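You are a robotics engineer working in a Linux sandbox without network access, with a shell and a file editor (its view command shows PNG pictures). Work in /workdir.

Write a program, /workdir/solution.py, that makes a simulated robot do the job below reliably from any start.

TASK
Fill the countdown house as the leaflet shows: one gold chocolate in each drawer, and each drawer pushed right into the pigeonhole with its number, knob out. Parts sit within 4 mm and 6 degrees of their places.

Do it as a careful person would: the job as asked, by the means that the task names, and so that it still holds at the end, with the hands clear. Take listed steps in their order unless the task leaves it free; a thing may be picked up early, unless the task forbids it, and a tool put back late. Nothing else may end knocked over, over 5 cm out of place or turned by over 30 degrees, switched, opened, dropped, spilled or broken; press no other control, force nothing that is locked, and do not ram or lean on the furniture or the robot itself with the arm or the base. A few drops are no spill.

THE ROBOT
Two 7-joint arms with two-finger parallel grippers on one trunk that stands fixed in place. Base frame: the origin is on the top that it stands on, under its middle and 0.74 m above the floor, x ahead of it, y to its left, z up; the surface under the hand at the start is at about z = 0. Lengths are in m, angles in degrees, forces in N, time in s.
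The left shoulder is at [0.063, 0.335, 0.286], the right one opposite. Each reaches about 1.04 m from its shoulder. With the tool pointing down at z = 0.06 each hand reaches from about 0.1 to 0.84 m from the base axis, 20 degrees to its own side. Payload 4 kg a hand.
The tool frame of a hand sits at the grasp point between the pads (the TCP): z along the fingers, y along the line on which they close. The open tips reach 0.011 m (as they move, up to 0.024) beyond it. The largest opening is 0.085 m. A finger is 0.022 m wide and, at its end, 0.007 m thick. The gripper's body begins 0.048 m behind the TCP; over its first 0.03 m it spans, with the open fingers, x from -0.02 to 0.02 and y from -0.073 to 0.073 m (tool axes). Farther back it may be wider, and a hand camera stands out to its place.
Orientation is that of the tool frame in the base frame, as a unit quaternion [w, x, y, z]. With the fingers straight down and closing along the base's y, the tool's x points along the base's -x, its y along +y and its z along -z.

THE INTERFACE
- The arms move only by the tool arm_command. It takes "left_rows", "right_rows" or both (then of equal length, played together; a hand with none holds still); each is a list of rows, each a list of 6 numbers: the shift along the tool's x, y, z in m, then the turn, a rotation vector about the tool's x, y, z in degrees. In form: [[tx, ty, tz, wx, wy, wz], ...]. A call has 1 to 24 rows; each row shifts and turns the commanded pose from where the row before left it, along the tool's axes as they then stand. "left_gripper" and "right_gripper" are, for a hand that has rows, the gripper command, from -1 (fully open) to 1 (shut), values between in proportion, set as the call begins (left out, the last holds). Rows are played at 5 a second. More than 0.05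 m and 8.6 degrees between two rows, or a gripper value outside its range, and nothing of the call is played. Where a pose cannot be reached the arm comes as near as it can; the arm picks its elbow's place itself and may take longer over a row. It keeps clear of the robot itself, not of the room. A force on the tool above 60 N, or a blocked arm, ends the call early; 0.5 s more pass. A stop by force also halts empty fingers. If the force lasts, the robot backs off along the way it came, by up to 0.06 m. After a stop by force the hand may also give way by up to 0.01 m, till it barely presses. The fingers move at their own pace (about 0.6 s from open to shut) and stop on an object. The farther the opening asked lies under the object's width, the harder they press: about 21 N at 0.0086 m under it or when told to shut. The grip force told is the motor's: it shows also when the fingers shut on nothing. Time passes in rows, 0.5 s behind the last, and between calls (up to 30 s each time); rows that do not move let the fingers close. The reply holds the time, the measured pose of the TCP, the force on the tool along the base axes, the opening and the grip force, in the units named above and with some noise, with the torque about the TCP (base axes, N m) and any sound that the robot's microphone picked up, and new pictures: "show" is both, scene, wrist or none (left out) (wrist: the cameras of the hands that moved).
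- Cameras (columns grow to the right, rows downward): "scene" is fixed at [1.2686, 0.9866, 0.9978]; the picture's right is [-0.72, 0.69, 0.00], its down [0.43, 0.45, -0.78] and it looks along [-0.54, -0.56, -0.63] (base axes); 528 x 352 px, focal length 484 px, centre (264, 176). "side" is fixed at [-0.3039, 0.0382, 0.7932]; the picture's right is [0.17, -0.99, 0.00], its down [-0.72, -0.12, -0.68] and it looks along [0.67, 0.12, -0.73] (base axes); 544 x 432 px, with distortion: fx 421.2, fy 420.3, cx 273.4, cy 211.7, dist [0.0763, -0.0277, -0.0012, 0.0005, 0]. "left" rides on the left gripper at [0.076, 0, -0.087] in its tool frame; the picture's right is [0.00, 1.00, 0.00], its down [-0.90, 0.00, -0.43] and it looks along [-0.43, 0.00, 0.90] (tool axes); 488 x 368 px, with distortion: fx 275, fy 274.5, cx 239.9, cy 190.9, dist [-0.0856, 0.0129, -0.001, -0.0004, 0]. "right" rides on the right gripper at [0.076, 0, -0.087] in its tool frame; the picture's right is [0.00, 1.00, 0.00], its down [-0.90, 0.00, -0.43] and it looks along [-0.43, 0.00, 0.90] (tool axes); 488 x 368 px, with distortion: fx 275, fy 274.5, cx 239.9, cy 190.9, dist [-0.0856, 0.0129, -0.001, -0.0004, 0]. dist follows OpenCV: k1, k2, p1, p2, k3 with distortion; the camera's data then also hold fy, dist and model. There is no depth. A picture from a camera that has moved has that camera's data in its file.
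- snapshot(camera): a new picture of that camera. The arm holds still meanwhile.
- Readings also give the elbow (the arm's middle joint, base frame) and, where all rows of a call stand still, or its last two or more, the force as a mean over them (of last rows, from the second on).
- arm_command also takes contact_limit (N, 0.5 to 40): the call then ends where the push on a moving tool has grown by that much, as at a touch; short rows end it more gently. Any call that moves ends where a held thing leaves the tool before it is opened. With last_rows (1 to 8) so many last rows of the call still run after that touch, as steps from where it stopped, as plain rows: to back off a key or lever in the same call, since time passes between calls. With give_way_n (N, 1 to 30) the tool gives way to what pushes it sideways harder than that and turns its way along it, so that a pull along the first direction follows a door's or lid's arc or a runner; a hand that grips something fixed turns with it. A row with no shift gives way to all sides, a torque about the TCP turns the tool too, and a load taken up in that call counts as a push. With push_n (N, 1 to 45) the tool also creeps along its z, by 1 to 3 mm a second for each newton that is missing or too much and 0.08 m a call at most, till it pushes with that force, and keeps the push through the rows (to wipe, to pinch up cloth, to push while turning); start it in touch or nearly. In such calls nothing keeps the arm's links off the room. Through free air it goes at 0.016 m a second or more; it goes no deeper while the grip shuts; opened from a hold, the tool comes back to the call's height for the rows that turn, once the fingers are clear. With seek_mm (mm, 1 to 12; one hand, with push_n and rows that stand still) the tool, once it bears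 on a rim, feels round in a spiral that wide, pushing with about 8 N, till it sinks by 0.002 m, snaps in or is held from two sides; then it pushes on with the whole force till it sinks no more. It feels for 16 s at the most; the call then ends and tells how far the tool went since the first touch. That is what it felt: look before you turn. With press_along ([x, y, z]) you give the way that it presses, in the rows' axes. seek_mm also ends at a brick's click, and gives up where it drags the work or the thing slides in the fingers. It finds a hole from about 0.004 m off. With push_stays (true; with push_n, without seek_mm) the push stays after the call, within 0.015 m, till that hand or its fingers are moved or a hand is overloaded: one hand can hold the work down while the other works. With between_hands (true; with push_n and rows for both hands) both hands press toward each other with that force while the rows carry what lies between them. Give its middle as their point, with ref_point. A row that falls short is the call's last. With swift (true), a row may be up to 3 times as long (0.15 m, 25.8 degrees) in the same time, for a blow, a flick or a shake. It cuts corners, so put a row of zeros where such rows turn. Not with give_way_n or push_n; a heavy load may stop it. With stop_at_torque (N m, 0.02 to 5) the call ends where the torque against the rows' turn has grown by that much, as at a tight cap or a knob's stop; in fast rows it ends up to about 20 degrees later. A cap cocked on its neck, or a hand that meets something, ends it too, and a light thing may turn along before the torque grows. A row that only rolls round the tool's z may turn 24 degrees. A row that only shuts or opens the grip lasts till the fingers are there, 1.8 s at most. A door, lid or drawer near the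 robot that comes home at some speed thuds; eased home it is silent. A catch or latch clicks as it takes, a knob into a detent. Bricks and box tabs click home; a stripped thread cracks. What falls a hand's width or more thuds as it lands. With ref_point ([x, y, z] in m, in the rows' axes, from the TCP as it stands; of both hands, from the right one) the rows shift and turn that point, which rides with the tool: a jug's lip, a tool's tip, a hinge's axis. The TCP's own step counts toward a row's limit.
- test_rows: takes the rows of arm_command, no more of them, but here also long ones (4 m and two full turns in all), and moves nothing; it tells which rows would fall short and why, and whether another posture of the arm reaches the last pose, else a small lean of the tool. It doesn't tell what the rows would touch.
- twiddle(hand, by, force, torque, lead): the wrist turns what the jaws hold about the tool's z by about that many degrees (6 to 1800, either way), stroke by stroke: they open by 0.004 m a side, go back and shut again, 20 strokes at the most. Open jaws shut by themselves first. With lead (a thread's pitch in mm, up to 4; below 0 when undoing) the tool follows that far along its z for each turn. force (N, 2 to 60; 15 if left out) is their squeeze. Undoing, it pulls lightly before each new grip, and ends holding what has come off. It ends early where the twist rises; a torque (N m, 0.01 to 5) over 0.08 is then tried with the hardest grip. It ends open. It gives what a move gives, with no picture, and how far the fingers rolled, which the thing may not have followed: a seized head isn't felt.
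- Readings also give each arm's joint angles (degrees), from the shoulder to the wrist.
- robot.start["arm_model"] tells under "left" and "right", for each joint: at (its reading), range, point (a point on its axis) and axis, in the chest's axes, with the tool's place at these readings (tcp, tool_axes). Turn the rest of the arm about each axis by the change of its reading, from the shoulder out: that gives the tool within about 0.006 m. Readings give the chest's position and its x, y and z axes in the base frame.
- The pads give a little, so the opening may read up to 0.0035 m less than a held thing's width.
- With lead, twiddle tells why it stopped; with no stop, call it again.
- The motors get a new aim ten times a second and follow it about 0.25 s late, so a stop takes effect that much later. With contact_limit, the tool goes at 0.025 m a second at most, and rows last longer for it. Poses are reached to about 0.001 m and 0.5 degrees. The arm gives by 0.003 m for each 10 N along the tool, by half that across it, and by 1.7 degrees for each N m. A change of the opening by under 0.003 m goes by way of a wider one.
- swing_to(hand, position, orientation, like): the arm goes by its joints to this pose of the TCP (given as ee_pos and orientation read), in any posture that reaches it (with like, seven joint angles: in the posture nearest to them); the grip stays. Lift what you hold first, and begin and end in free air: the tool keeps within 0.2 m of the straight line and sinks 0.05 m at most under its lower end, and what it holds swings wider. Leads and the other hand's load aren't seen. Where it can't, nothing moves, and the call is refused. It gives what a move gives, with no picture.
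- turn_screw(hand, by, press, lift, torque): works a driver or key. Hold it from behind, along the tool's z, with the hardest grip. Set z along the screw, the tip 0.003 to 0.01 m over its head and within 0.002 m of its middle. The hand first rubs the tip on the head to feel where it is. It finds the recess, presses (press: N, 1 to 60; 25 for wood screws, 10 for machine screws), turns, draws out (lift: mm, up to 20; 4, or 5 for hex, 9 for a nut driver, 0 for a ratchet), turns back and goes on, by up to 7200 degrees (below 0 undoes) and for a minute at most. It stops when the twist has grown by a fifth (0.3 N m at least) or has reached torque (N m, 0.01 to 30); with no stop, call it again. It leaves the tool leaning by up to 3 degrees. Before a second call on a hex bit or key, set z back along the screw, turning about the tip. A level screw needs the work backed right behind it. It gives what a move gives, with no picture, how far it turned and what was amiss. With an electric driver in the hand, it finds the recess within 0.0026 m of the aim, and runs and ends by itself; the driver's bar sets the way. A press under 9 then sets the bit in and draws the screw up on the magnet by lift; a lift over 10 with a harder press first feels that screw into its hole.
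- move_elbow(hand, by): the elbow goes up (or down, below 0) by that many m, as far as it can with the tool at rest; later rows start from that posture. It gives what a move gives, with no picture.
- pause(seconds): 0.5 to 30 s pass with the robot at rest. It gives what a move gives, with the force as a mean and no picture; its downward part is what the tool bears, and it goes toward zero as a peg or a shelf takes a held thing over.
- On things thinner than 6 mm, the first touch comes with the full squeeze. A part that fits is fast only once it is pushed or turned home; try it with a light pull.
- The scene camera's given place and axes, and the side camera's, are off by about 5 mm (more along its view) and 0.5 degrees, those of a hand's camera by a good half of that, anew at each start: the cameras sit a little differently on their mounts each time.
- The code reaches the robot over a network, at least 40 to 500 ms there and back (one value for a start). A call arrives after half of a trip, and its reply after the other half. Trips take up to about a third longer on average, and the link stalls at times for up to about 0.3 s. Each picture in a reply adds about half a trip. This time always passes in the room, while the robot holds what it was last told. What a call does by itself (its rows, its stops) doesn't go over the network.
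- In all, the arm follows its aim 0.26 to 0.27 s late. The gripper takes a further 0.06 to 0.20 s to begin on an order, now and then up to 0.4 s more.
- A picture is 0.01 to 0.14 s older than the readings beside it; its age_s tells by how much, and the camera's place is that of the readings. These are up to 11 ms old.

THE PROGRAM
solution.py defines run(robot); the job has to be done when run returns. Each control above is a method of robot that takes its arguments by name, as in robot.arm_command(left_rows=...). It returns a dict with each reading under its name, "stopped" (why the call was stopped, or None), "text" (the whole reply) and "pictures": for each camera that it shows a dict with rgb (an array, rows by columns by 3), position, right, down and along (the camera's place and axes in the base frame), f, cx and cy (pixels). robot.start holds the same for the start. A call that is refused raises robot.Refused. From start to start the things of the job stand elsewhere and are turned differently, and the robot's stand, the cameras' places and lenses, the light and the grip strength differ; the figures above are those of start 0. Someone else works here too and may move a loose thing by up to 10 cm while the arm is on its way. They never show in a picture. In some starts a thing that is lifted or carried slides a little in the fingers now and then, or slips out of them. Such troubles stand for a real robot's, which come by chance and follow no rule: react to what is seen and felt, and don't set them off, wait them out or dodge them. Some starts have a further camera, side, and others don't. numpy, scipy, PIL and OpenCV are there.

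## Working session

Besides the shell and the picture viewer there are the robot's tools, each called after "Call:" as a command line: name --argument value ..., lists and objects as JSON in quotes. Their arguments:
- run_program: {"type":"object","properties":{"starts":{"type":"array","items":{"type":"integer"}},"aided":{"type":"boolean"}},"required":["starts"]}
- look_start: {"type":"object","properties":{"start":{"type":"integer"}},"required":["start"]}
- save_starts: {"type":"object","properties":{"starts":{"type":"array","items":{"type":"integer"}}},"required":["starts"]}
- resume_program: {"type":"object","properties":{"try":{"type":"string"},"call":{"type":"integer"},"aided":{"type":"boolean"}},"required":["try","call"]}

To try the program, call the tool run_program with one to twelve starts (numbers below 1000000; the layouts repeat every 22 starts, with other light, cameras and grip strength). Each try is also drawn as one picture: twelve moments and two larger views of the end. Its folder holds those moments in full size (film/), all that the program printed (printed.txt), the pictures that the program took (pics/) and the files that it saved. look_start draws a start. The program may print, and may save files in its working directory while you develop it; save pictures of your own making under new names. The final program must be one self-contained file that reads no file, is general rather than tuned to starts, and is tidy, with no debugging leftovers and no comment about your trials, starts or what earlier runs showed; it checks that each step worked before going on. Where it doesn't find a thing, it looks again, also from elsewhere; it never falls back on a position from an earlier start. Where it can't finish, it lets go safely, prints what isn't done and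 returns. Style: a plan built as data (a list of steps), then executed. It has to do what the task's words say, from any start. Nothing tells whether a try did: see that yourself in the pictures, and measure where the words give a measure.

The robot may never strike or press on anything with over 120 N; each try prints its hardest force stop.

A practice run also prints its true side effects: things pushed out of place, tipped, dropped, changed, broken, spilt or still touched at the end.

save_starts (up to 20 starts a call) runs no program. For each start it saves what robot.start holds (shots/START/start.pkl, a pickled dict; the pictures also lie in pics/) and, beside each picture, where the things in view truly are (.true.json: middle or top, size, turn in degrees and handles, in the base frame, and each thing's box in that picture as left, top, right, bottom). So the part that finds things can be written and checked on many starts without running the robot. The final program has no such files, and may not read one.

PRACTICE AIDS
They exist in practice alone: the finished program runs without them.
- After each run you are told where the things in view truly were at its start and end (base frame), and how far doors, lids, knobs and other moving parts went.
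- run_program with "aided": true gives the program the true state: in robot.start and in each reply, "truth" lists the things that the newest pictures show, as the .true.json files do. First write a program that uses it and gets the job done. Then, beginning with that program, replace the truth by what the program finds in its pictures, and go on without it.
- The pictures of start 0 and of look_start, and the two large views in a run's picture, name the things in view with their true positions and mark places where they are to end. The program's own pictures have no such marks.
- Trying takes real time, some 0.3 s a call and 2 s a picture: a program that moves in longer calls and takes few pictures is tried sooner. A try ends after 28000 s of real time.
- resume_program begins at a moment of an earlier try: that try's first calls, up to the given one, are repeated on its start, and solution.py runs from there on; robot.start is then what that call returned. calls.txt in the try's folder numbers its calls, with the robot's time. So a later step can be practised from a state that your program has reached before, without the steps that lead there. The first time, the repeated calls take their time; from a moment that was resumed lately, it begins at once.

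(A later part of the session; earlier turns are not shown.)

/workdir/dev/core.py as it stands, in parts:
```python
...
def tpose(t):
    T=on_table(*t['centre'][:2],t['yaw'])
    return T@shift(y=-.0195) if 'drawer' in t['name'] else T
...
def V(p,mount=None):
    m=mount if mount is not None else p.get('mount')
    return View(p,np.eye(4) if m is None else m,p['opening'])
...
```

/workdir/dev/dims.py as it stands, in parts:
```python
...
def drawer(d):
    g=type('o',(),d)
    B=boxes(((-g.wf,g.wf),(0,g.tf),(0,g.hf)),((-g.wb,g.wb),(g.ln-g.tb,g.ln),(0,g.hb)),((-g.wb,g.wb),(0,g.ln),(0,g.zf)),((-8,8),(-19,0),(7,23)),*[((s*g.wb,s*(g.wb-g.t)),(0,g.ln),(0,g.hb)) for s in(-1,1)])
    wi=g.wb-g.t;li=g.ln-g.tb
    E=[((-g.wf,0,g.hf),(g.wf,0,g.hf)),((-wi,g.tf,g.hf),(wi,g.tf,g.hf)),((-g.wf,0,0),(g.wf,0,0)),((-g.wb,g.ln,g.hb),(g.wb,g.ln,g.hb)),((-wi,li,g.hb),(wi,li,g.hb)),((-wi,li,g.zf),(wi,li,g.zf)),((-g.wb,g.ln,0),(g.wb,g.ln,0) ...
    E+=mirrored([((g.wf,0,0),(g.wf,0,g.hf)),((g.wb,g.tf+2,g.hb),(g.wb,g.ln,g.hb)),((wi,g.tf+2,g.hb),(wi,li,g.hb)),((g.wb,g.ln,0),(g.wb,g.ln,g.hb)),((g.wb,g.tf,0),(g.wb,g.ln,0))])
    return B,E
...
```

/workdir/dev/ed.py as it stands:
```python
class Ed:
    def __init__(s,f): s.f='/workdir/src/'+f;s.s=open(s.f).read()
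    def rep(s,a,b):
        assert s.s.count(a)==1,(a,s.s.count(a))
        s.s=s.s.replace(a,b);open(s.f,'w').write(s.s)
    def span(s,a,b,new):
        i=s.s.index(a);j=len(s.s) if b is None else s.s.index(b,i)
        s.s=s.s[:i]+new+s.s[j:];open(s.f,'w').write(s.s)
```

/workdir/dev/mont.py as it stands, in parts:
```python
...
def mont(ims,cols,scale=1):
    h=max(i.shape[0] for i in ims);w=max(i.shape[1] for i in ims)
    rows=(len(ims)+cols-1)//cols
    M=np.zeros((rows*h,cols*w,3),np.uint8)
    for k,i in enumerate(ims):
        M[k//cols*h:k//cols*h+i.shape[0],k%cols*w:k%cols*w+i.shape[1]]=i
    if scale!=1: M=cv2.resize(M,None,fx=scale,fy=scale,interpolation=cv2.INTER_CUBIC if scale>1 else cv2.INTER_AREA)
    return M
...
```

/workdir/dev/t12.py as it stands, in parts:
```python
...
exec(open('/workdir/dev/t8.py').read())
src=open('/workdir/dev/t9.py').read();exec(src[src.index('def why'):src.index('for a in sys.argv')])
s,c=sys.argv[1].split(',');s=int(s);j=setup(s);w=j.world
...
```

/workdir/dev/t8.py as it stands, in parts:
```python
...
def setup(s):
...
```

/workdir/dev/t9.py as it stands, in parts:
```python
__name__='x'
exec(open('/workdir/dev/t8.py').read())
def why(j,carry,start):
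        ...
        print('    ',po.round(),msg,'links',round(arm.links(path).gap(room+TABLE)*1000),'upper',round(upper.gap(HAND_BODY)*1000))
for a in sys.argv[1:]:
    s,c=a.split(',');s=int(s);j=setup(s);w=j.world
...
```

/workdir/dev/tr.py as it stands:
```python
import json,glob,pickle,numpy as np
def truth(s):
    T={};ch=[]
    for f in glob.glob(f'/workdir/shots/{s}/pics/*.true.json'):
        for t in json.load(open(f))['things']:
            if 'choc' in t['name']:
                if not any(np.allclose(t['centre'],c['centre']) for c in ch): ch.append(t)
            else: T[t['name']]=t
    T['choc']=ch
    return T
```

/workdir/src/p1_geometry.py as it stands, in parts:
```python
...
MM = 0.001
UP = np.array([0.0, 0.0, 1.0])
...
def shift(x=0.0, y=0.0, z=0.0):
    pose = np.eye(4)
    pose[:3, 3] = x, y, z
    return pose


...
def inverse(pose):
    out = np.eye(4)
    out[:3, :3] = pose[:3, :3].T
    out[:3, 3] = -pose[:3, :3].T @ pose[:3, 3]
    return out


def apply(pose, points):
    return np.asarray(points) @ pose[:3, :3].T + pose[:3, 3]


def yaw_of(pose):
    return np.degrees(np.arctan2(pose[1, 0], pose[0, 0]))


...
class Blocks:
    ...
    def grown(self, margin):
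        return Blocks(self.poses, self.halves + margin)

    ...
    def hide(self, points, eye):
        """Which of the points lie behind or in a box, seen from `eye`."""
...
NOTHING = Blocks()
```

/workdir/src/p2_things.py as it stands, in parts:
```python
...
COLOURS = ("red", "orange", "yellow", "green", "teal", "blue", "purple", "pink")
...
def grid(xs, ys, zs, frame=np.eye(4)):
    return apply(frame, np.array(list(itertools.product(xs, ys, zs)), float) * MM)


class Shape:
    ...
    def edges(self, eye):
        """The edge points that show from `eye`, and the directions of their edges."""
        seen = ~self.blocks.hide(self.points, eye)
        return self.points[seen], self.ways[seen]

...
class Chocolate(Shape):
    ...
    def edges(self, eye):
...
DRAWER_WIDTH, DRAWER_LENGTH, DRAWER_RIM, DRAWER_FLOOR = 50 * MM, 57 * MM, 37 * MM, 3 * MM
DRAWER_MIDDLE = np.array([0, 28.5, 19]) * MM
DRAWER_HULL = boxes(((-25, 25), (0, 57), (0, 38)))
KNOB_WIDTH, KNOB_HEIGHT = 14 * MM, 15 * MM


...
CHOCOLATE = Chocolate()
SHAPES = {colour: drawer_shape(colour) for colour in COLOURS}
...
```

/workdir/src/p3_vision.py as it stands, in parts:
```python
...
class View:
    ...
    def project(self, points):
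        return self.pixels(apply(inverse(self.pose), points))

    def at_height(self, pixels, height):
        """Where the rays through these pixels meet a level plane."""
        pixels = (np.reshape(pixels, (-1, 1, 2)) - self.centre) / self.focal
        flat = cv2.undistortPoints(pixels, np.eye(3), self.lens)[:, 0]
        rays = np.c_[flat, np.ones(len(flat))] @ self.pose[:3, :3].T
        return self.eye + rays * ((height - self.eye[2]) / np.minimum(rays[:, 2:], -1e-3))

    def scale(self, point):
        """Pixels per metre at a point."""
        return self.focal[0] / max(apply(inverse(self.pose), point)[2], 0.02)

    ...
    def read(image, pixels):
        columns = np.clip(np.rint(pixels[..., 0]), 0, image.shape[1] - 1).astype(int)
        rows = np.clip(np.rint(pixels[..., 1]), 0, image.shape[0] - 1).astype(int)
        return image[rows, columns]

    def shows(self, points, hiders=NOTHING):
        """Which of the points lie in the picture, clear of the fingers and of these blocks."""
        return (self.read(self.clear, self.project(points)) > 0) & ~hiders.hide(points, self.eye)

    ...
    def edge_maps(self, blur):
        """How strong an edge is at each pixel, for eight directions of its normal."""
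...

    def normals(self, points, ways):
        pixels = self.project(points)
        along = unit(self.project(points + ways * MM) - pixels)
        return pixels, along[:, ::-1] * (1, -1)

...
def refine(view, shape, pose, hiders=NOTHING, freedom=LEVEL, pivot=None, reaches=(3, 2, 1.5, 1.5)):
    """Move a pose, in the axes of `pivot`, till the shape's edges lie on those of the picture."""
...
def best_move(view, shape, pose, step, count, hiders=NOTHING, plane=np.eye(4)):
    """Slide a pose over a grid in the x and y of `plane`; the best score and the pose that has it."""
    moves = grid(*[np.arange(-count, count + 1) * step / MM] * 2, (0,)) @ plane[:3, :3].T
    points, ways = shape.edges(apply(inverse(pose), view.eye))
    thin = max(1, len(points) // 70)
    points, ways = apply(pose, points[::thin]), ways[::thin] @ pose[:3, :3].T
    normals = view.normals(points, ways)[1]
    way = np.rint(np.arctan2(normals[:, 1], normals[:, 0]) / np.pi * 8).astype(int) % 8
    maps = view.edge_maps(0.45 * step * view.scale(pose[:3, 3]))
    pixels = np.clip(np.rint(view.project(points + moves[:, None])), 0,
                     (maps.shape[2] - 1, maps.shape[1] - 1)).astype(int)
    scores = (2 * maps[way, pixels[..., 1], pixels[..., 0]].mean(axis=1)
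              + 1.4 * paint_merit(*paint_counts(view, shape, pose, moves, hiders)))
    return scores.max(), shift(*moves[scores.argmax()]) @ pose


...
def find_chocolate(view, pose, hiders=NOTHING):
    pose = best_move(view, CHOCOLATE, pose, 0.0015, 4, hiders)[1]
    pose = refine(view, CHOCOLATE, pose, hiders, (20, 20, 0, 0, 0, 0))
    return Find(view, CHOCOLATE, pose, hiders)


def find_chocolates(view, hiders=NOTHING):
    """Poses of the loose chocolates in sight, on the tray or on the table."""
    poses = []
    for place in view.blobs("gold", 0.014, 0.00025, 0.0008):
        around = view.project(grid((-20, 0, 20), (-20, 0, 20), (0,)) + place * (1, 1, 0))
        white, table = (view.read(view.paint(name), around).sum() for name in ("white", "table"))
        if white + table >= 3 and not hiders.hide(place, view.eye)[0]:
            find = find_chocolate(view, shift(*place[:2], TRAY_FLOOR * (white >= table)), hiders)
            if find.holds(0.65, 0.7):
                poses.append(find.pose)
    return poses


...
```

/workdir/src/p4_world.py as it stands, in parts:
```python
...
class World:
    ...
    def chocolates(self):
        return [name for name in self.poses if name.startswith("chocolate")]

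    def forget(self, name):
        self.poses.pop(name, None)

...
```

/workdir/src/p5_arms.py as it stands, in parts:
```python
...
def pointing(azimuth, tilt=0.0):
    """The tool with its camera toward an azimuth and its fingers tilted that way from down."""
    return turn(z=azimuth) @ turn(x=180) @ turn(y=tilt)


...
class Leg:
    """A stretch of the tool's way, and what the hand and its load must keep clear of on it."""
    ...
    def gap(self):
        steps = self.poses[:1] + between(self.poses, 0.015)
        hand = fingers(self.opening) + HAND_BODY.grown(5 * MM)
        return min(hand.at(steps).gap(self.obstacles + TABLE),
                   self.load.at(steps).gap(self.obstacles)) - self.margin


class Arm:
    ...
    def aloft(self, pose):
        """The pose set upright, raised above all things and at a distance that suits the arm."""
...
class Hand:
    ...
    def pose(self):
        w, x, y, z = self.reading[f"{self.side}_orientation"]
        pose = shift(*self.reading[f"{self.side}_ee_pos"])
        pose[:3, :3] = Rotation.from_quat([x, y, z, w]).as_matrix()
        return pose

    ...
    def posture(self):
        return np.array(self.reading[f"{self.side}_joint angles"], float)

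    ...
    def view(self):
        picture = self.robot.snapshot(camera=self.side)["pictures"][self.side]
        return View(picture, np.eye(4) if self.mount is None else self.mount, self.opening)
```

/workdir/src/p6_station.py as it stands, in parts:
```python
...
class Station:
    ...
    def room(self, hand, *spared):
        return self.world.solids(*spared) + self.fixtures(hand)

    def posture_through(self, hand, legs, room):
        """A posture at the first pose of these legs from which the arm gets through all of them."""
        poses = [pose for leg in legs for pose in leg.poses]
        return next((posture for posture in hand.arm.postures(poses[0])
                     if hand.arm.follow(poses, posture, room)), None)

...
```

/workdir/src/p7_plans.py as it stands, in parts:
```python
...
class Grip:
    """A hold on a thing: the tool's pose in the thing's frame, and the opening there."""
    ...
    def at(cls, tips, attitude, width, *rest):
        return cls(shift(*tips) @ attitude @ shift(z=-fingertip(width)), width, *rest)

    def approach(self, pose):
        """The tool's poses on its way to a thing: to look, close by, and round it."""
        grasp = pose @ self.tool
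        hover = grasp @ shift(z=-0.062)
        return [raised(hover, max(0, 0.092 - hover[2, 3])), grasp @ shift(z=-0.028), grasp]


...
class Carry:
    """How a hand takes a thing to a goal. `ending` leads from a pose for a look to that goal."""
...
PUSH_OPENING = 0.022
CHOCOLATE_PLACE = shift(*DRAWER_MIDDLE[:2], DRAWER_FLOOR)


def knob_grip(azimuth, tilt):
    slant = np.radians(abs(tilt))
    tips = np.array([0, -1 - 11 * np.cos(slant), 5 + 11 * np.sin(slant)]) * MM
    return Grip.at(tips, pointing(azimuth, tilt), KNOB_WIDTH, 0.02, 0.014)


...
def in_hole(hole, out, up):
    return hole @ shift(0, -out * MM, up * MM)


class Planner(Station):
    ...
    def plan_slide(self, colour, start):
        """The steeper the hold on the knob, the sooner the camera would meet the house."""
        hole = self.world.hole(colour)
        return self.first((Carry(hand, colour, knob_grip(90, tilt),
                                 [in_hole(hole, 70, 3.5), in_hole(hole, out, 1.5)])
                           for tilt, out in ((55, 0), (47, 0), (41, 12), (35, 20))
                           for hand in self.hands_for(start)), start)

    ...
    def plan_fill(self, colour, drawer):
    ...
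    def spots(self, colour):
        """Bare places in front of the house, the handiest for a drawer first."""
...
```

```bash
cd /workdir/dev; export OMP_NUM_THREADS=1; cat > t13.py <<'E'
__name__='x'
exec(open('/workdir/dev/t8.py').read())
src=open('/workdir/dev/t9.py').read();exec(src[src.index('def why'):src.index('for a in sys.argv')])
s,c=sys.argv[1].split(',');s=int(s);j=setup(s);w=j.world
print(w.poses['house'][:2,3],yaw_of(w.poses['house']),[w.poses[n][:2,3].round(2).tolist() for n in w.chocolates()])
for o in COLOURS[:COLOURS.index(c)]: w.forget(o);w.housed.add(o)
S=list(j.spots(c));print(len(S))
for p in S[:150:6]:
    t=time.time();sl=j.plan_slide(c,p);t1=time.time();f=j.plan_fill(c,p);print(p[:2,3],round(yaw_of(p)),sl and (sl.hand.side,sl.posture.round().tolist()),f and f.hand.side,round(t1-t,1),round(time.time()-t1,1))
hole=w.hole(c)
for tilt,out in ((55,0),(47,0),(41,12),(35,20)):
    for h in j.hands: why(j,Carry(h,c,knob_grip(90,tilt),[in_hole(hole,70,3.5),in_hole(hole,out,1.5)]),S[0])
print(j.hands[0].arm.range.tolist())
E
timeout 280 python t13.py 16,green | cut -c1-150 | head -70 > o1.txt & timeout 280 python t13.py 0,green | cut -c1-150 | head -70; wait; head -28 o1.txt
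```

```text
[0.39 0.07] -180.0 [[0.16, 0.19], [0.11, 0.2], [0.06, 0.21], [0.01, 0.22], [0.16, 0.13], [0.1, 0.14], [0.05, 0.15], [-0.0, 0.16]]
221
[0.3  0.28] -180 None right 0.3 0.3
[0.27 0.28] -180 None right 0.3 0.3
[0.3  0.28] -145 None right 0.4 0.4
[0.36 0.28] -180 None right 0.3 9.5
[0.33 0.26] 145 None right 0.3 0.5
[0.3  0.24] 145 None right 0.3 0.4
[0.3  0.34] -180 None right 0.3 0.5
[0.36 0.32] -180 None right 0.3 9.0
[0.3  0.32] -145 None right 0.3 0.5
[0.33 0.32] -145 None right 0.3 8.1
[0.36 0.26] -145 None right 0.3 9.6
[0.27 0.36] -180 None right 0.3 0.6
[0.36 0.24] 145 None right 0.3 0.4
[0.3  0.34] 145 None right 0.3 0.5
[0.3  0.38] -180 None left 0.3 9.8
[0.33 0.38] -180 None right 0.3 1.2
[0.42 0.28] -180 None right 0.3 9.7
[0.39 0.26] 145 None right 0.3 9.4
[0.36 0.34] 145 None left 0.3 8.8
[0.42 0.32] -180 None right 0.3 7.9
[0.21 0.36] -180 None right 0.3 0.5
[0.39 0.32] 145 None right 0.3 21.8
[0.36 0.36] -145 None right 0.3 1.9
[0.39 0.34] 145 None left 0.3 8.2
[0.21 0.34] -145 None right 0.0 0.5
left gaps [22.0, 3.7, 6.9, 7.0] h 0.02 0
     [-46.   8.   5.  91.  -1.  80. 141.] range 8/35 [-53.  46.  -4. 121. -33.  63. 169.] links 30 upper 30
     [-91.  14. -52.  90.  11.  81. 128.] range 19/35 [-69.  58. -56. 137. -11.  27. 121.] links 30 upper 30
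     [  1.  12.  64.  93. -11.  82. 154.] range 3/35 [-10.  23.  56. 109. -28.  84. 168.] links 30 upper 30
     [-104.   24.  -78.   90.   24.   85.  114.] range 19/35 [-73.  66. -65. 137.  11.  26.  97.] links 30 upper 30
     [-104.   38.  -96.   90.   37.   94.   99.] range 19/35 [-76.  74. -74. 137.  33.  31.  73.] links 30 upper 30
     [-104.   24.  -78.   90. -156.  -85.  -66.] range 4/35 [ -97.   43.  -73.  110. -167.  -71.  -72.] links 30 upper 30
     [ 11.  22.  87.  93. 158. -86. -13.] range 18/35 [ -4.  51.  43. 137. 118. -83.  17.] links 30 upper 30
     [-104.   38.  -97.   90. -142.  -94.  -81.] range 19/35 [ -76.   74.  -75.  137. -147.  -31. -107.] links 30 upper 30
     [ 10.  36. 103.  93. 145. -95.   3.] range 18/35 [  4.  58.  56. 137. 118. -94.  23.] links 30 upper 30
right gaps [22.0, 3.7, 6.9, 7.0] h 0.02 0
     [  76.   34.    2.   54.   -1.   92. -165.] range 1/33 [  76.   58.    4.   19.    1.  116. -164.] links 8 upper 30
     [  93.   36.   38.   55.  -21.   95. -152.] range 1/33 [  81.   58.   36.   20.  -26.  117. -157.] links 9 upper 30
     [ 104.   46.   77.   56.  -46.  105. -138.] range 0/33 [  96.   53.   73.   43.  -49.  112. -142.] links -7 upper 30
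     [ 93.  36.  38.  55. 159. -95.  28.] range 1/33 [  81.   58.   36.   20.  155. -117.   22.] links 9 upper 30
     [  60.   37.  -35.   53. -159.  -95.    2.] range 1/33 [  72.   60.  -29.   19. -152. -117.   10.] links 12 upper 30
     [ 104.   46.   77.   56.  133. -105.   42.] range 0/33 [  96.   53.   73.   43.  131. -112.   38.] links -7 upper 30
     [  50.   49.  -75.   52. -131. -104.  -13.] range 0/33 [  58.   55.  -70.   40. -128. -112.   -7.] links 30 upper 30
left gaps [22.0, 3.8, 6.8, 6.9] h 0.02 0
     [-41.   5.   7.  95.  -1.  80. 137.] range 8/35 [-48.  40.  -2. 126. -36.  57. 168.] links 30 upper 30
     [-99.  12. -63.  94.  11.  81. 124.] range 18/35 [-69.  54. -57. 137.  -2.  25. 111.] links 30 upper 30
     [ 19.  10.  78.  97. -10.  81. 150.] range 4/35 [ -1.  25.  64. 117. -33.  80. 171.] links 30 upper 30
     [-107.   23.  -85.   94.   23.   85.  111.] range 18/35 [-72.  60. -64. 137.  16.  26.  91.] links 30 upper 30
     [ 23.  20.  95.  97. -20.  85. 164.] range 1/35 [ 17.  22.  87. 105. -25.  85. 167.] links 30 upper 30
     [-105.   35.  -99.   94.   35.   92.   95.] range 18/35 [-75.  68. -73. 137.  35.  30.  70.] links 30 upper 30
     [-107.   23.  -85.   94. -157.  -85.  -69.] range 18/35 [ -72.   60.  -65.  137. -164.  -26.  -89.] links 30 upper 30
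     [ 23.  20.  95.  97. 160. -85. -16.] range 17/35 [ -0.  49.  48. 138. 117. -78.  16.] links 30 upper 30
     [-105.   36. -100.   94. -145.  -93.  -85.] range 18/35 [ -75.   68.  -73.  137. -144.  -30. -111.] links 30 upper 30
     [ 19.  33. 107.  97. 148. -93.  -1.] range 17/35 [  6.  55.  59. 138. 117. -88.  20.] links 30 upper 30
right gaps [22.0, 3.8, 6.8, 6.9] h 0.02 0
     [  76.   34.    2.   54.   -1.   92. -164.] range 1/32 [  76.   54.    3.   27.    1.  110. -164.] links 14 upper 30
     [  92.   36.   38.   55.  -21.   95. -152.] range 1/32 [  83.   55.   36.   28.  -25.  112. -155.] links 15 upper 30
     [ 104.   46.   77.   56.  -46.  105. -137.] range 0/32 [  97.   53.   73.   45.  -48.  110. -141.] links -5 upper 30
     [ 92.  36.  38.  55. 159. -95.  28.] range 1/32 [  83.   55.   36.   28.  155. -112.   25.] links 15 upper 30
     [  60.   37.  -35.   53. -159.  -95.    3.] range 1/32 [  69.   56.  -30.   26. -153. -112.    8.] links 18 upper 30
     [ 104.   46.   77.   55.  133. -105.   43.] range 0/32 [  97.   53.   73.   45.  132. -110.   39.] links -5 upper 30
     [  50.   49.  -75.   52. -131. -104.  -12.] range 0/32 [  57.   55.  -71.   42. -128. -110.   -7.] links 30 upper 30
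left gaps [22.0, 3.9, 12.0, 12.1] h 0.02 0
     [-31.   2.  13.  99.  -0.  80. 134.] range 8/34 [-40.  35.   5. 130. -39.  54. 169.] links 30 upper 30
     [-107.   11.  -75.   97.   11.   81.  121.] range 17/34 [-68.  52. -57. 137.   8.  24. 102.] links 30 upper 30
     [ 38.   9.  93. 100.  -9.  81. 147.] range 4/34 [  9.  23.  70. 120. -32.  77. 168.] links 30 upper 30
     [-110.   22.  -91.   97.   22.   84.  107.] range 17/34 [-71.  56. -62. 137.  21.  25.  87.] links 30 upper 30
     [ 34.  19. 102. 100. -19.  85. 160.] range 3/34 [ 17.  23.  82. 116. -30.  81. 168.] links 30 upper 30
[0.36 0.08] -173.0 [[0.13, 0.2], [0.08, 0.2], [0.02, 0.2], [-0.03, 0.21], [0.13, 0.14], [0.07, 0.14], [0.02, 0.15], [-0.03, 0.15]]
292
[0.25 0.28] -173 None right 0.3 0.3
[0.22 0.28] -173 None right 0.3 0.3
[0.25 0.28] -138 None right 0.0 0.5
[0.31 0.29] -173 None right 0.3 0.3
[0.28 0.26] 152 None right 0.3 0.3
[0.25 0.24] 152 None right 0.3 0.3
[0.28 0.3 ] 152 None right 0.3 0.5
[0.22 0.3 ] 152 None right 0.3 0.5
[0.24 0.36] -173 None right 0.3 3.0
[0.31 0.29] -138 None right 0.3 8.3
[0.21 0.32] -138 None right 0.0 0.8
[0.31 0.25] -138 None right 0.3 0.4
[0.3  0.37] -173 None right 0.3 0.7
[0.3  0.33] 152 None right 0.3 0.5
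[0.18 0.31] -138 None right 0.0 2.7
[0.37 0.26] -173 None right 0.3 8.7
[0.24 0.36] -138 None right 0.3 0.9
[0.33 0.31] -138 None right 0.3 8.2
[0.27 0.36] 152 None right 0.3 3.1
[0.33 0.33] -138 None right 0.3 8.0
[0.3  0.37] -138 None right 0.3 5.8
[0.24 0.38] 152 None right 0.3 3.9
[0.21 0.38] -138 None left 0.3 6.4
[0.12 0.35] -173 None None 0.0 0.1
[0.37 0.26] -138 None left 0.3 6.3
left gaps [22.0, 3.7, 6.9, 7.0] h 0.02 0
```

```bash
cd /workdir/dev; export OMP_NUM_THREADS=1; cat > t14.py <<'E'
__name__='x'
exec(open('/workdir/dev/t8.py').read())
for s in map(int,sys.argv[1:]):
  j=setup(s);w=j.world
  if s==0: print(j.hands[0].arm.range.tolist(),np.linalg.norm(np.diff(j.hands[0].arm.points[[1,3,5]],axis=0),axis=1))
  for c in COLOURS: w.forget(c)
  out=f'{s} '
  for c in COLOURS:
    hole=w.hole(c);out+='| '
    for h in j.hands:
      out+=h.side[0]
      for tilt,o in ((70,0),(55,0),(47,0),(41,12),(35,20),(28,28)):
        g=knob_grip(90,tilt);E=[in_hole(hole,70,3.5),in_hole(hole,o,1.5)];room=j.room(h,c);ret=g.approach(E[-1])[::-1]
        legs=[Leg([p@g.tool for p in E],g.width,room,MM),Leg(ret+[h.arm.aloft(ret[-1])],g.width+.004,room,MM)]
        out+='g' if any(l.gap()<0 for l in legs) else '#' if j.posture_through(h,legs,room) is not None else '.'
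      out+=' '
    w.housed.add(c)
  print(out,flush=True)
E
timeout 500 python t14.py 16 13 2 3 5 7 > o1.txt & timeout 500 python t14.py 0 11 1 4 6 10; wait; cat o1.txt
```

```text
[[-175.0, 175.0], [-126.0, 126.0], [-175.0, 175.0], [2.0, 145.0], [-175.0, 175.0], [-117.0, 117.0], [-175.0, 175.0]] [0.42 0.31]
0 | l###### r...... | l###### r...... | l###### r...... | l...... r...... | l###### r...... | l####gg r....gg | l####gg r....gg | l#..... r...... 
11 | l.....# r..#### | l.##### r..#### | l###### r.##### | l###### r.##### | l....## r.##### | l.###gg r.###gg | l####gg r.###gg | l###### r.##### 
1 | l###### r...### | l###### r..#### | l###### r..#### | l###### r..#### | l###### r..#### | l####gg r..##gg | l####gg r..##gg | l###### r..#### 
4 | l###### r..#### | l###### r..#### | l###### r..#### | l###### r...### | l###### r..#### | l####gg r..##gg | l####gg r..##gg | l###### r..#### 
6 | l###### r..#### | l###### r..#### | l###### r...### | l###### r..#### | l###### r..#### | l####gg r..##gg | l####gg r..##gg | l###### r..#### 
10 | l###### r..#### | l###### r..#### | l.##### r..#### | l...... r..#### | l###### r.##### | l####gg r.###gg | l.#.#gg r.###gg | l...... r.##### 
16 | l###### r...... | l###### r...... | l...... r...... | l...... r...... | l###### r...... | l####gg r....gg | l....gg r....gg | l...... r.....# 
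13 | l....## r###### | l...### r###### | l...### r###### | l...### r###### | l...### r###### | l...#gg r####gg | l..##gg r####gg | l..#### r.##### 
2 | l###### r..#### | l###### r...### | l###### r..#### | l###### r..#### | l###### r..#### | l####gg r..##gg | l####gg r..##gg | l###### r..#### 
3 | l###### r..#### | l###### r..#### | l###### r..#### | l###### r..#### | l###### r..#### | l####gg r..##gg | l####gg r..##gg | l###### r..#### 
5 | l###### r..#### | l###### r..#### | l###### r...### | l.....# r..#### | l###### r..#### | l####gg r..##gg | l.###gg r..##gg | l...... r..#### 
7 | l###### r..#### | l###### r...### | l###### r..#### | l###### r..#### | l###### r..#### | l####gg r..##gg | l####gg r..##gg | l###### r..#### 
```

```bash
cd /workdir/dev; export OMP_NUM_THREADS=1; cat > t14.py <<'E'
__name__='x'
exec(open('/workdir/dev/t8.py').read())
def side_grip(t): return Grip.at(np.array([0,11,17])*MM,pointing(270,-t),DRAWER_WIDTH,0.011,0.009)
for s in map(int,sys.argv[1:]):
  j=setup(s);w=j.world
  for c in COLOURS: w.forget(c)
  for c in COLOURS:
    hole=w.hole(c);out=f'{s} {c:7}'
    for h in j.hands:
      out+=h.side[0]
      for g,o in [(knob_grip(270,-t),o) for t,o in ((30,0),(25,8),(20,16),(15,22))]+[(side_grip(t),o) for t,o in ((35,24),(30,24),(25,24),(22,26),(18,28))]:
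        E=[in_hole(hole,66,3.5),in_hole(hole,o,1.5)];room=j.room(h,c);ret=g.approach(E[-1])[::-1]
        legs=[Leg([p@g.tool for p in E],g.width,room,MM),Leg(ret+[h.arm.aloft(ret[-1])],g.width+.004,room,MM)]
        out+=' %3d'%(min(l.gap() for l in legs)*1000)+('#' if j.posture_through(h,legs,room) is not None else '.')
      out+='   '
    w.housed.add(c)
    print(out,flush=True)
E
timeout 500 python t14.py 16 > o1.txt & timeout 500 python t14.py 0; wait; cat o1.txt
```

```text
0 red    l   6#   9#  15#  18#   2#   2#   2#   3#   5#   r   6.   9.  15.  17.   2.   2.   2.   3.   5.   
0 orange l   0#   0#  -2#  -6#   2#   1#  -4#  -6#  -8#   r   0.   0.  -2.  -6.  -1.   1.  -4.  -6.  -8.   
0 yellow l   0#   0#  -2#  -6#   2#   1#  -4#  -6#  -8#   r   0.   0.  -2.  -6.   2.   1.  -4.  -6.  -8.   
0 green  l   6.   9.  15.  17.   2.   2.   2.   3.   5.   r   6.   9.  15#  17#   2.   2.   2.   3#   5#   
0 teal   l   0#   0#  -2#  -6#   2#   1#  -8# -12# -17#   r   0.   0.  -2.  -6.   2.   1.  -8. -12. -17.   
0 blue   l   0#   2#   0#  -2#   2#   2#  -5#  -8# -14#   r   0.   2.   0.  -2.   2.   2.  -5.  -8. -14.   
0 purple l   0#   2#   0#  -2#   2#   2#  -5#  -8# -14#   r   0.   2.   0.  -2.   2.   2.  -5.  -8. -14.   
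0 pink   l   0.   0.  -2.  -6.   2.   1.  -8. -12. -17.   r   0.   0#  -2#  -6#   2.   1.  -8# -12# -17#   
16 red    l   6#   9#  15#  18#   2#   2#   2#   3#   5#   r  -3.  -1.   0.   6.  -1.   0.   2.   2.   5.   
16 orange l   0#   0#  -2#  -6#   2#   1#  -4#  -6#  -8#   r   0.   0.  -2.  -6.   2.   1.  -4.  -6.  -8.   
16 yellow l   0.   0.  -2.  -6.   2.   1.  -4.  -6.  -8#   r   0.   0.  -2.  -6.   2.   1.  -4.  -6.  -8.   
16 green  l   6.   9.  15.  17.   2.   2.   2.   3.   5.   r   6.   9#  15#  17#   2.   2.   2#   3#   5#   
16 teal   l   0#   0#  -2#  -6#   2#   1#  -8# -12# -17#   r   0.   0.  -2.  -6.   2.   1.  -8. -12. -17.   
16 blue   l   0#   2#   0#  -2#   2#   2#  -5#  -8# -14#   r   0.   2.   0.  -2.   2.   2.  -5.  -8. -14.   
16 purple l   0.   2.   0.  -2.   2.   2.  -5.  -8. -14.   r   0.   2#   0#  -2#   2.   2.  -5#  -8# -14#   
16 pink   l   0.   0.  -2.  -6.   2.   1.  -8. -12. -17.   r   0#   0#  -2#  -6#   2.   1#  -8# -12# -17#   
```

```bash
cd /workdir/dev; export OMP_NUM_THREADS=1; cat > t14.py <<'E'
__name__='x'
exec(open('/workdir/dev/t8.py').read())
def side_grip(t): return Grip.at(np.array([0,11,17])*MM,pointing(270,-t),DRAWER_WIDTH,0.011,0.009)
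for s in map(int,sys.argv[1:]):
  j=setup(s);w=j.world
  for c in COLOURS: w.forget(c)
  print([Leg(knob_grip(90,t).approach(shift(.5,0,0)),.034,NOTHING).gap()*1000 for t in (55,58,60,62)])
  for c in COLOURS:
   hole=w.hole(c)
   for JOINT_MARGIN in (6,3) if c in('yellow','green','purple','pink') else ():
    out=f'{s} {c:7} {JOINT_MARGIN}'
    for h in j.hands:
      out+=h.side[0]
      for g,o in [(knob_grip(90,t),o) for t,o in ((62,0),(59,0),(55,0),(35,20))]+[(knob_grip(270,-t),o) for t,o in ((30,0),(25,8),(20,19),(17,26))]+[(side_grip(t),o) for t,o in ((30,24),)]:
        E=[in_hole(hole,63,3.5),in_hole(hole,o,1.5)];room=j.room(h,c);ret=g.approach(E[-1])[::-1]
        legs=[Leg([p@g.tool for p in E],g.width,room,MM),Leg(ret+[h.arm.aloft(ret[-1])],g.width+.004,room,MM)]
        out+=' %3d'%(min(l.gap() for l in legs)*1000)+('#' if j.posture_through(h,legs,room) is not None else '.')
      out+='   '
    print(out,flush=True)
   w.housed.add(c)
E
timeout 500 python t14.py 16 > o1.txt & timeout 500 python t14.py 0; wait; cat o1.txt; cd ..; python - <<'E'
import pickle,numpy as np
for s in (0,22,44,16):
    try: st=pickle.load(open(f'shots/{s}/start.pkl','rb'))
    except: continue
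    import json
    T=json.load(open(f'shots/{s}/pics/000_scene.true.json'))
    T=T if isinstance(T,list) else T['things']
    print(s,T[0]['centre'],T[0]['yaw'],T[1]['centre'],st['arm_model']['left']['point'][1],st['chest position'])
E
```

```text
[np.float64(3.712596802262493), np.float64(3.658358240014094), np.float64(3.621187305736519), np.float64(3.266249189846306)]
0 yellow  6l   6#   6#   6#  16#   0#   0#   0#   1#   1#   r   6.   6.   6.  16.   0.   0.   0.   1.   1.   
0 yellow  3l   6#   6#   6#  16#   0#   0#   0#   1#   1#   r   6.   6.   6.  16.   0.   0.   0.   1.   1.   
0 green   6l   6.   6.   6.  19.   6.   9#  18#  21#   2.   r   6.   6.   6.  19.   6.   9.  18#  21#   2.   
0 green   3l   6#   6#   6#  19#   6#   9#  18#  21#   2#   r   6.   6.   6.  19.   6.   9.  18#  21#   2.   
0 purple  6l   6#   6#   6#  -3#   0#   2#   3#   5#   2#   r   6.   6.   6.  -3.   0.   2.   3.   5.   2.   
0 purple  3l   6#   6#   6#  -3#   0#   2#   3#   5#   2#   r   6.   6.   6.  -3.   0.   2.   3.   5.   2.   
0 pink    6l   6#   6.   6.   7.   0.   0.   0.   1.   1.   r   6.   6.   6.   7.   0.   0#   0#   1#   1#   
0 pink    3l   6#   6#   6#   7.   0.   0.   0#   1#   1.   r   6.   6.   6.   7.   0.   0#   0#   1#   1#   
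[np.float64(3.712596802262493), np.float64(3.658358240014094), np.float64(3.621187305736519), np.float64(3.266249189846306)]
16 yellow  6l   6.   6.   6.  16.   0.   0#   0#   1#   1.   r   6.   6.   6.  16.   0.   0.   0.   1#   1.   
16 yellow  3l   6#   6.   6.  16#   0#   0#   0#   1#   1#   r   6.   6.   6.  16.   0.   0.   0.   1#   1.   
16 green   6l   6.   6.   6.  19.   6.   9.  18.  21.   2.   r   6.   6.   6.  19.   6.   9#  18#  21#   2#   
16 green   3l   6.   6.   6.  19.   6.   9.  18.  21.   2.   r   6.   6.   6.  19.   6#   9#  18#  21#   2#   
16 purple  6l   6.   6.   6.  -3.   0.   2.   3.   5.   2.   r   6.   6.   6.  -3.   0.   2#   3#   5#   2#   
16 purple  3l   6#   6#   6.  -3.   0.   2.   3#   5#   2.   r   6.   6.   6.  -3.   0.   2#   3#   5#   2#   
16 pink    6l   6.   6.   6.   7.   0.   0.   0.   1.   1.   r   6.   6.   6.   7.   0#   0#   0#   1#   1#   
16 pink    3l   6.   6.   6.   7.   0.   0.   0.   1.   1.   r   6.   6.   6.   7.   0#   0#   0#   1#   1#   
0 [0.389, 0.072, 0.109] -180.0 [0.726, 0.199, 0.021] [0.0625, 0.3348, 0.0] [0.0001, -0.0001, 0.2859]
22 [0.389, 0.072, 0.109] -180.0 [0.726, 0.199, 0.021] [0.0596, 0.3354, 0.0] [0.0001, 0.0001, 0.2857]
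44 [0.389, 0.072, 0.109] -180.0 [0.726, 0.199, 0.021] [0.0629, 0.3345, 0.0] [0.0002, 0.0, 0.2856]
16 [0.363, 0.083, 0.109] -173.0 [0.731, 0.127, 0.021] [0.0596, 0.3354, 0.0] [0.0001, 0.0, 0.2859]
```

```bash
cd /workdir/dev; export OMP_NUM_THREADS=1; cat mont.py; cat > t15.py <<'E'
exec(open('/workdir/dev/core.py').read())
import os,glob
S=[]
for f in sorted(glob.glob('/workdir/runs/0*/p*.pkl')):
    p=pickle.load(open(f,'rb'));T=p.get('truth') or []
    if 'tool' not in p or 'opening' not in p: continue
    v=None
    for d in T:
        if 'drawer' in d['name'] and d['tilt']<3 and d['centre'][2]<0.023:
            P=tpose(d);r=[apply(inverse(P),c['centre'])*1000-(0,28.5,14) for c in T if 'choc' in c['name']]
            r=[x for x in r if abs(x[0])<22 and abs(x[1])<25 and abs(x[2])<5]
            v=v or V(p)
            if v.shows(apply(P,grid((-22,22),(3,54),(36,)))).all() and np.linalg.norm(v.eye-P[:3,3])<0.45:
                S.append((f,d['name'].split()[0],P,r[0] if r else None))
pickle.dump(S,open('contents.pkl','wb'))
from collections import Counter
print(Counter((c,r is not None) for f,c,P,r in S))
ims=[]
for f,c,P,r in [s for s in S if s[3] is not None and s[1] in('yellow','orange')][:16]+[s for s in S if s[3] is not None and s[1] not in('yellow','orange')][::3][:8]+[s for s in S if s[3] is None and s[1] in('yellow','orange')][::5][:8]:
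    p=pickle.load(open(f,'rb'));v=V(p);u=v.project(apply(P,DRAWER_MIDDLE));k=v.scale(P[:3,3])*0.05
    M=np.array([[90/k,0,90-u[0]*90/k],[0,90/k,90-u[1]*90/k]]);ims.append(cv2.warpAffine(np.asarray(p['rgb'])[...,::-1].copy(),M,(180,180),flags=cv2.INTER_CUBIC))
cv2.imwrite('a.png',mont(ims,8))
E
python t15.py
```

```text
import sys,cv2,numpy as np
def mont(ims,cols,scale=1):
    h=max(i.shape[0] for i in ims);w=max(i.shape[1] for i in ims)
    rows=(len(ims)+cols-1)//cols
    M=np.zeros((rows*h,cols*w,3),np.uint8)
    for k,i in enumerate(ims):
        M[k//cols*h:k//cols*h+i.shape[0],k%cols*w:k%cols*w+i.shape[1]]=i
    if scale!=1: M=cv2.resize(M,None,fx=scale,fy=scale,interpolation=cv2.INTER_CUBIC if scale>1 else cv2.INTER_AREA)
    return M
if __name__=='__main__':
    out,cols,sc=sys.argv[1],int(sys.argv[2]),float(sys.argv[3])
    cv2.imwrite(out,mont([cv2.imread(f) for f in sys.argv[4:]],cols,sc))
Counter({('yellow', False): 36, ('red', False): 7, ('green', False): 6, ('orange', False): 3, ('orange', True): 2, ('teal', False): 2, ('blue', False): 2, ('green', True): 2, ('red', True): 1, ('yellow', True): 1, ('purple', False): 1, ('pink', False): 1})
```

View /workdir/dev/a.png

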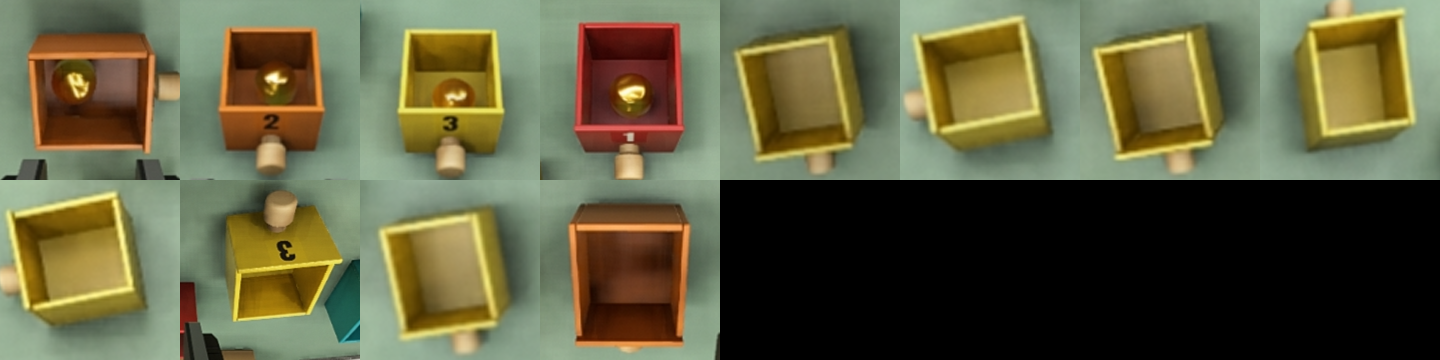

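```bash
cd /workdir/dev; export OMP_NUM_THREADS=1; python - <<'E'
from ed import Ed
e=Ed('p3_vision.py')
e.rep('''def find_chocolates(view''','''def find_contents(view, drawer, hiders=NOTHING):
    """The best find of a chocolate on a drawer's floor, and how much that place glitters."""
    hiders = hiders + SHAPES["red"].blocks.at(drawer).grown(-0.3 * MM)
    finds = [find_chocolate(view, drawer @ CHOCOLATE_PLACE @ shift(*place), hiders)
             for place in grid((-5, 5), (-8, 0, 8), (0,))]
    find = max(finds, key=lambda find: find.support * min(find.share, 0.6))
    dome = grid(*[np.linspace(-7, 7, 11)] * 2, (15,), find.pose)
    shades = view.read(view.image, view.project(dome[view.shows(dome, hiders)])).sum(axis=1)
    return find, np.ptp(np.log(shades + 30)) if len(shades) > 30 else 0


def find_chocolates(view''')
e=Ed('p7_plans.py')
e.rep('CHOCOLATE_PLACE = shift(*DRAWER_MIDDLE[:2], DRAWER_FLOOR)\n','')
e=Ed('p2_things.py')
e.rep('KNOB_WIDTH, KNOB_HEIGHT = 14 * MM, 15 * MM\n','KNOB_WIDTH = 14 * MM\nCHOCOLATE_PLACE = shift(*DRAWER_MIDDLE[:2], DRAWER_FLOOR)\n')
E
cat > t15.py <<'E'
exec(open('/workdir/dev/core.py').read())
import os,glob
S=[];ims=[]
for f in sorted(glob.glob('/workdir/runs/0*/p*.pkl')):
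    p=pickle.load(open(f,'rb'));T=p.get('truth') or []
    if 'tool' not in p or 'opening' not in p or f.split('/')[-2][:3]<'008': continue
    v=None
    for d in T:
        if 'drawer' in d['name'] and d['tilt']<3 and d['centre'][2]<0.023:
            P=tpose(d);r=[apply(inverse(P),c['centre'])*1000-(0,28.5,14) for c in T if 'choc' in c['name']]
            if any(abs(x[0])<22 and abs(x[1])<25 and 5<x[2]<70 for x in r): continue
            r=[x for x in r if abs(x[0])<22 and abs(x[1])<25 and abs(x[2])<5]
            v=v or V(p);c=d['name'].split()[0]
            if np.linalg.norm(v.eye-P[:3,3])>0.55: continue
            Q=refine(v,SHAPES[c],P);sh=v.shows(grid((-10,0,10),(-13,0,13),(17,),Q@CHOCOLATE_PLACE),SHAPES[c].blocks.at(Q)).mean()
            if sh<0.75: continue
            t=time.time();F,g=find_contents(v,Q)
            S.append((bool(r),g,F.support,F.share,F.paint,sh,v.scale(P[:3,3]),c,f[14:],(apply(inverse(Q),F.pose[:3,3])*1000-(0,28.5,3))[:2],r[0][:2] if r else ''))
for s in sorted([s for s in S if s[0]],key=lambda s:s[1]): print('%d g%.2f s%.2f sh%.2f p%.2f v%.2f %4d'%s[:7],*s[7:])
N=[s for s in S if not s[0]];print(len(N),time.time()-t)
for s in sorted(N,key=lambda s:-s[1])[:8]+sorted(N,key=lambda s:-s[2])[:8]: print('%d g%.2f s%.2f sh%.2f p%.2f v%.2f %4d'%s[:7],*s[7:])
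E
python t15.py
```

```text
1 g0.94 s0.76 sh0.92 p0.83 v1.00 1247 yellow 009_start1/p036.pkl [  1.47 -12.16] [ 1.71 -0.57]
1 g0.98 s0.60 sh0.69 p0.58 v1.00 1847 orange 012_start2/p007.pkl [ 1.2  -3.31] [0.22 1.63]
1 g1.23 s1.00 sh1.00 p0.33 v1.00 1293 orange 012_start7/p008.pkl [ 1.36 -0.19] [ 0.96 -0.51]
1 g1.24 s0.76 sh0.81 p0.42 v0.78 1831 orange 012_start7/p007.pkl [1.88 0.81] [ 0.96 -0.51]
1 g1.34 s1.00 sh1.00 p0.33 v1.00 1305 orange 012_start2/p008.pkl [0.52 5.09] [0.22 1.63]
1 g1.53 s0.97 sh0.86 p0.75 v1.00 1225 orange 009_start1/p027.pkl [2.46 9.25] [3.04 9.99]
1 g1.56 s0.83 sh1.00 p0.83 v1.00 1331 red 009_start1/p015.pkl [0.92 0.17] [0.99 0.38]
1 g1.58 s0.71 sh0.86 p0.33 v1.00 1196 red 008_start1/p014.pkl [ 1.   -9.84] [ 7.42 -0.82]
1 g1.61 s0.77 sh0.86 p0.83 v1.00 1244 red 009_start1/p014.pkl [2.51 0.67] [0.99 0.38]
1 g1.88 s0.75 sh0.78 p0.75 v1.00 1231 green 009_start1/p048.pkl [3.93 7.68] [1.84 8.4 ]
87 0.05607008934020996
0 g1.29 s0.47 sh0.47 p0.80 v1.00 1837 orange 012_start9/p007.pkl [ -4.65 -14.64] 
0 g1.02 s0.64 sh0.61 p1.00 v1.00 1411 yellow 009_start1/p023.pkl [-4.46 14.37] 
0 g0.99 s0.46 sh0.67 p0.00 v1.00 1292 green 009_start1/p045.pkl [11.23  7.68] 
0 g0.99 s0.58 sh0.72 p1.00 v1.00 1402 yellow 008_start1/p013.pkl [-6.43 -8.59] 
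0 g0.92 s0.38 sh0.58 p0.00 v1.00 1268 orange 009_start1/p024.pkl [11.69  8.78] 
0 g0.80 s0.61 sh0.64 p0.00 v1.00 1295 orange 009_start1/p022.pkl [ 5.09 17.8 ] 
0 g0.75 s0.61 sh0.78 p0.00 v1.00 1332 red 009_start1/p011.pkl [16.08 -6.36] 
0 g0.70 s0.33 sh1.00 p0.00 v1.00 1638 red 008_start1/p013.pkl [ -6.12 -11.91] 
0 g0.29 s0.83 sh0.64 p0.00 v1.00  550 teal 008_start1/p008.pkl [ 2.49 10.22] 
0 g0.35 s0.83 sh0.64 p0.00 v1.00  551 teal 009_start1/p008.pkl [ 2.48 10.01] 
0 g0.39 s0.82 sh0.92 p1.00 v1.00  627 yellow 009_start1/p005.pkl [-3.97 10.35] 
0 g0.00 s0.81 sh0.44 p0.00 v1.00  665 blue 009_start1/p004.pkl [17.11  1.62] 
0 g0.44 s0.81 sh1.00 p1.00 v1.00  628 yellow 008_start1/p005.pkl [ -4.81 -11.1 ] 
0 g0.17 s0.77 sh0.83 p1.00 v1.00  714 yellow 009_start1/p003.pkl [2.53 8.62] 
0 g0.47 s0.76 sh0.58 p0.00 v1.00  573 teal 009_start1/p005.pkl [ -2.61 -12.31] 
0 g0.28 s0.76 sh0.69 p0.00 v1.00  610 purple 009_start1/p008.pkl [-6.27 12.9 ] 
```

```bash
cd /workdir/dev; export OMP_NUM_THREADS=1; cat > t16.py <<'E'
exec(open('/workdir/dev/core.py').read())
ims=[]
for a in "yellow 009_start1/p036,orange 012_start2/p007,orange 012_start7/p008,orange 012_start2/p008,orange 009_start1/p027,red 008_start1/p014,red 009_start1/p014,green 009_start1/p048,orange 012_start9/p007,yellow 009_start1/p023,green 009_start1/p045,yellow 009_start1/p005".split(','):
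    c,f=a.split();p=pickle.load(open(f'/workdir/runs/{f}.pkl','rb'));v=V(p);P=tpose([t for t in p['truth'] if t['name'].startswith(c)][0]);u=v.project(apply(P,DRAWER_MIDDLE));k=v.scale(P[:3,3])*0.05
    M=np.array([[120/k,0,120-u[0]*120/k],[0,120/k,120-u[1]*120/k]]);ims.append(cv2.warpAffine(np.asarray(p['rgb'])[...,::-1].copy(),M,(240,240),flags=cv2.INTER_CUBIC))
cv2.imwrite('a.png',mont(ims,6))
E
python t16.py
```

```text
(no output)
```

View /workdir/dev/a.png

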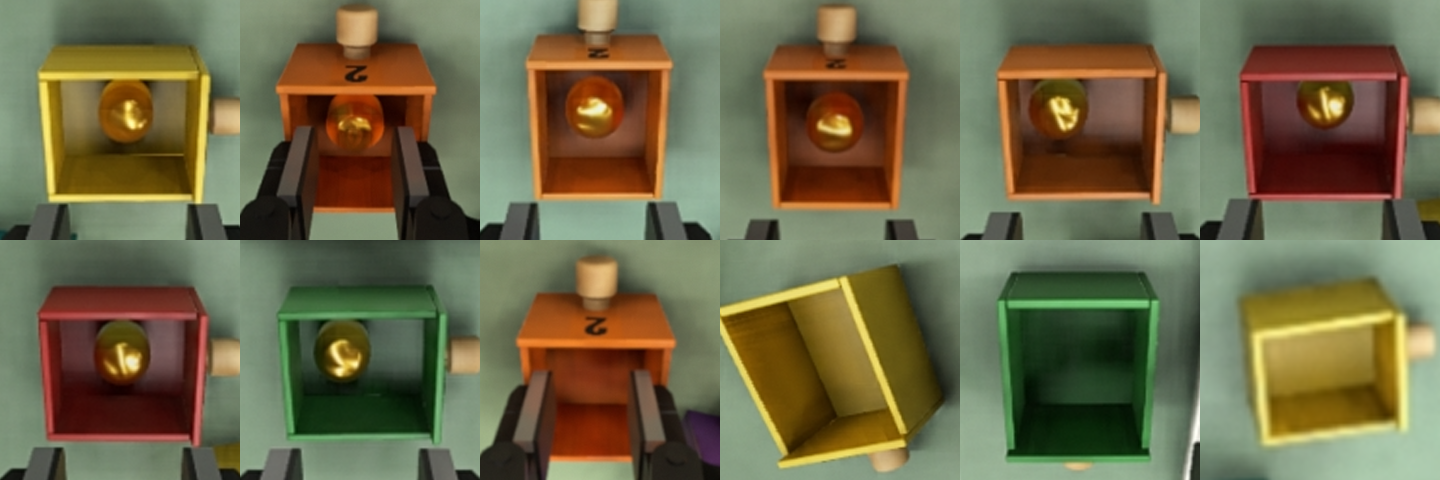

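```bash
cd /workdir/dev; export OMP_NUM_THREADS=1; python - <<'E'
from ed import Ed
e=Ed('p3_vision.py')
e.span('def find_contents','def find_chocolates(view','''class Contents:
    """What a picture shows in a drawer: a chocolate glints, and its outline tells its place."""

    def __init__(self, view, drawer, hiders=NOTHING):
        mouth = view.project(grid((-20.5, 20.5), (4.5, 52.5), (36.5, 40.5), drawer)).reshape(4, 2, 2)
        window = view.clear.copy()
        for corners in mouth[[0, 1, 3, 2]].swapaxes(0, 1).round().astype(np.int32):
            window *= cv2.fillConvexPoly(np.zeros_like(window), corners, 1)

        def shown(points):
            return view.read(window, view.project(points)) * ~hiders.hide(points, view.eye).reshape(
                points.shape[:-1])

        middle = drawer @ CHOCOLATE_PLACE
        moves = grid(np.arange(-10, 10.1), np.arange(-13, 13.1), (0,)) @ drawer[:3, :3].T
        domes = apply(middle, UP * 0.018) + moves
        self.share = shown(domes).mean()
        shade = np.log(view.image[..., 1] + 25)
        size = 2 * int(0.006 * view.scale(drawer[:3, 3])) + 1
        glints = cv2.morphologyEx(shade, cv2.MORPH_TOPHAT, np.ones((size, size))) * window
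        self.glint = glints.max()
        spot = view.at_height(cv2.minMaxLoc(glints)[3], domes[0, 2])
        moves = moves[np.argsort(np.linalg.norm(domes - spot, axis=1))[:200]]
        points, ways = CHOCOLATE.edges(apply(inverse(middle), view.eye))
        points = apply(middle, points)
        normals = view.normals(points, ways @ drawer[:3, :3].T)[1]
        seen = shown(points + moves[:, None])
        strengths = view.edge_strengths(view.project(points + moves[:, None]), normals, 0.7)
        scores = (strengths * seen).sum(axis=1) / (seen.sum(axis=1) + 4)
        self.outline = scores.max()
        self.pose = inverse(drawer) @ shift(*moves[scores > 0.95 * scores.max() - 1e-6].mean(axis=0)) @ middle


''')
e.rep('''    def normals(self, points, ways):''','''    def edge_strengths(self, pixels, normals, blur):
        maps = self.edge_maps(blur)
        way = np.rint(np.arctan2(normals[:, 1], normals[:, 0]) / np.pi * 8).astype(int) % 8
        pixels = np.clip(np.rint(pixels), 0, (maps.shape[2] - 1, maps.shape[1] - 1)).astype(int)
        return maps[way, pixels[..., 1], pixels[..., 0]]

    def normals(self, points, ways):''')
e.span('    normals = view.normals(points, ways)[1]\n    way = np.rint','              + 1.4 * paint_merit','''    strengths = view.edge_strengths(view.project(points + moves[:, None]), view.normals(points, ways)[1],
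                                    0.45 * step * view.scale(pose[:3, 3]))
    scores = (2 * strengths.mean(axis=1)
''')
E
python - <<'E'
s=open('t15.py').read()
a=s.index("            Q=refine");b=s.index("for s in sorted([s for")
s=s[:a]+'''            Q=refine(v,SHAPES[c],P);t=time.time();F=Contents(v,Q)
            if F.share<0.4: continue
            S.append((bool(r),F.glint,F.outline,F.share,0,0,v.scale(P[:3,3]),c,f[14:],(F.pose[:3,3]*1000-(0,28.5,3))[:2],r[0][:2] if r else ''))
'''+s[b:]
open('t15.py','w').write(s)
E
python t15.py
```

```text
Traceback (most recent call last):
  File "/workdir/dev/t15.py", line 15, in <module>
    Q=refine(v,SHAPES[c],P);t=time.time();F=Contents(v,Q)
                                            ~~~~~~~~^^^^^
  File "/workdir/src/p3_vision.py", line 348, in __init__
    window *= cv2.fillConvexPoly(np.zeros_like(window), corners, 1)
              ~~~~~~~~~~~~~~~~~~^^^^^^^^^^^^^^^^^^^^^^^^^^^^^^^^^^^
cv2.error: OpenCV(4.12.0) /io/opencv/modules/imgproc/src/drawing.cpp:2404: error: (-215:Assertion failed) points.checkVector(2, CV_32S) >= 0 in function 'fillConvexPoly'
```

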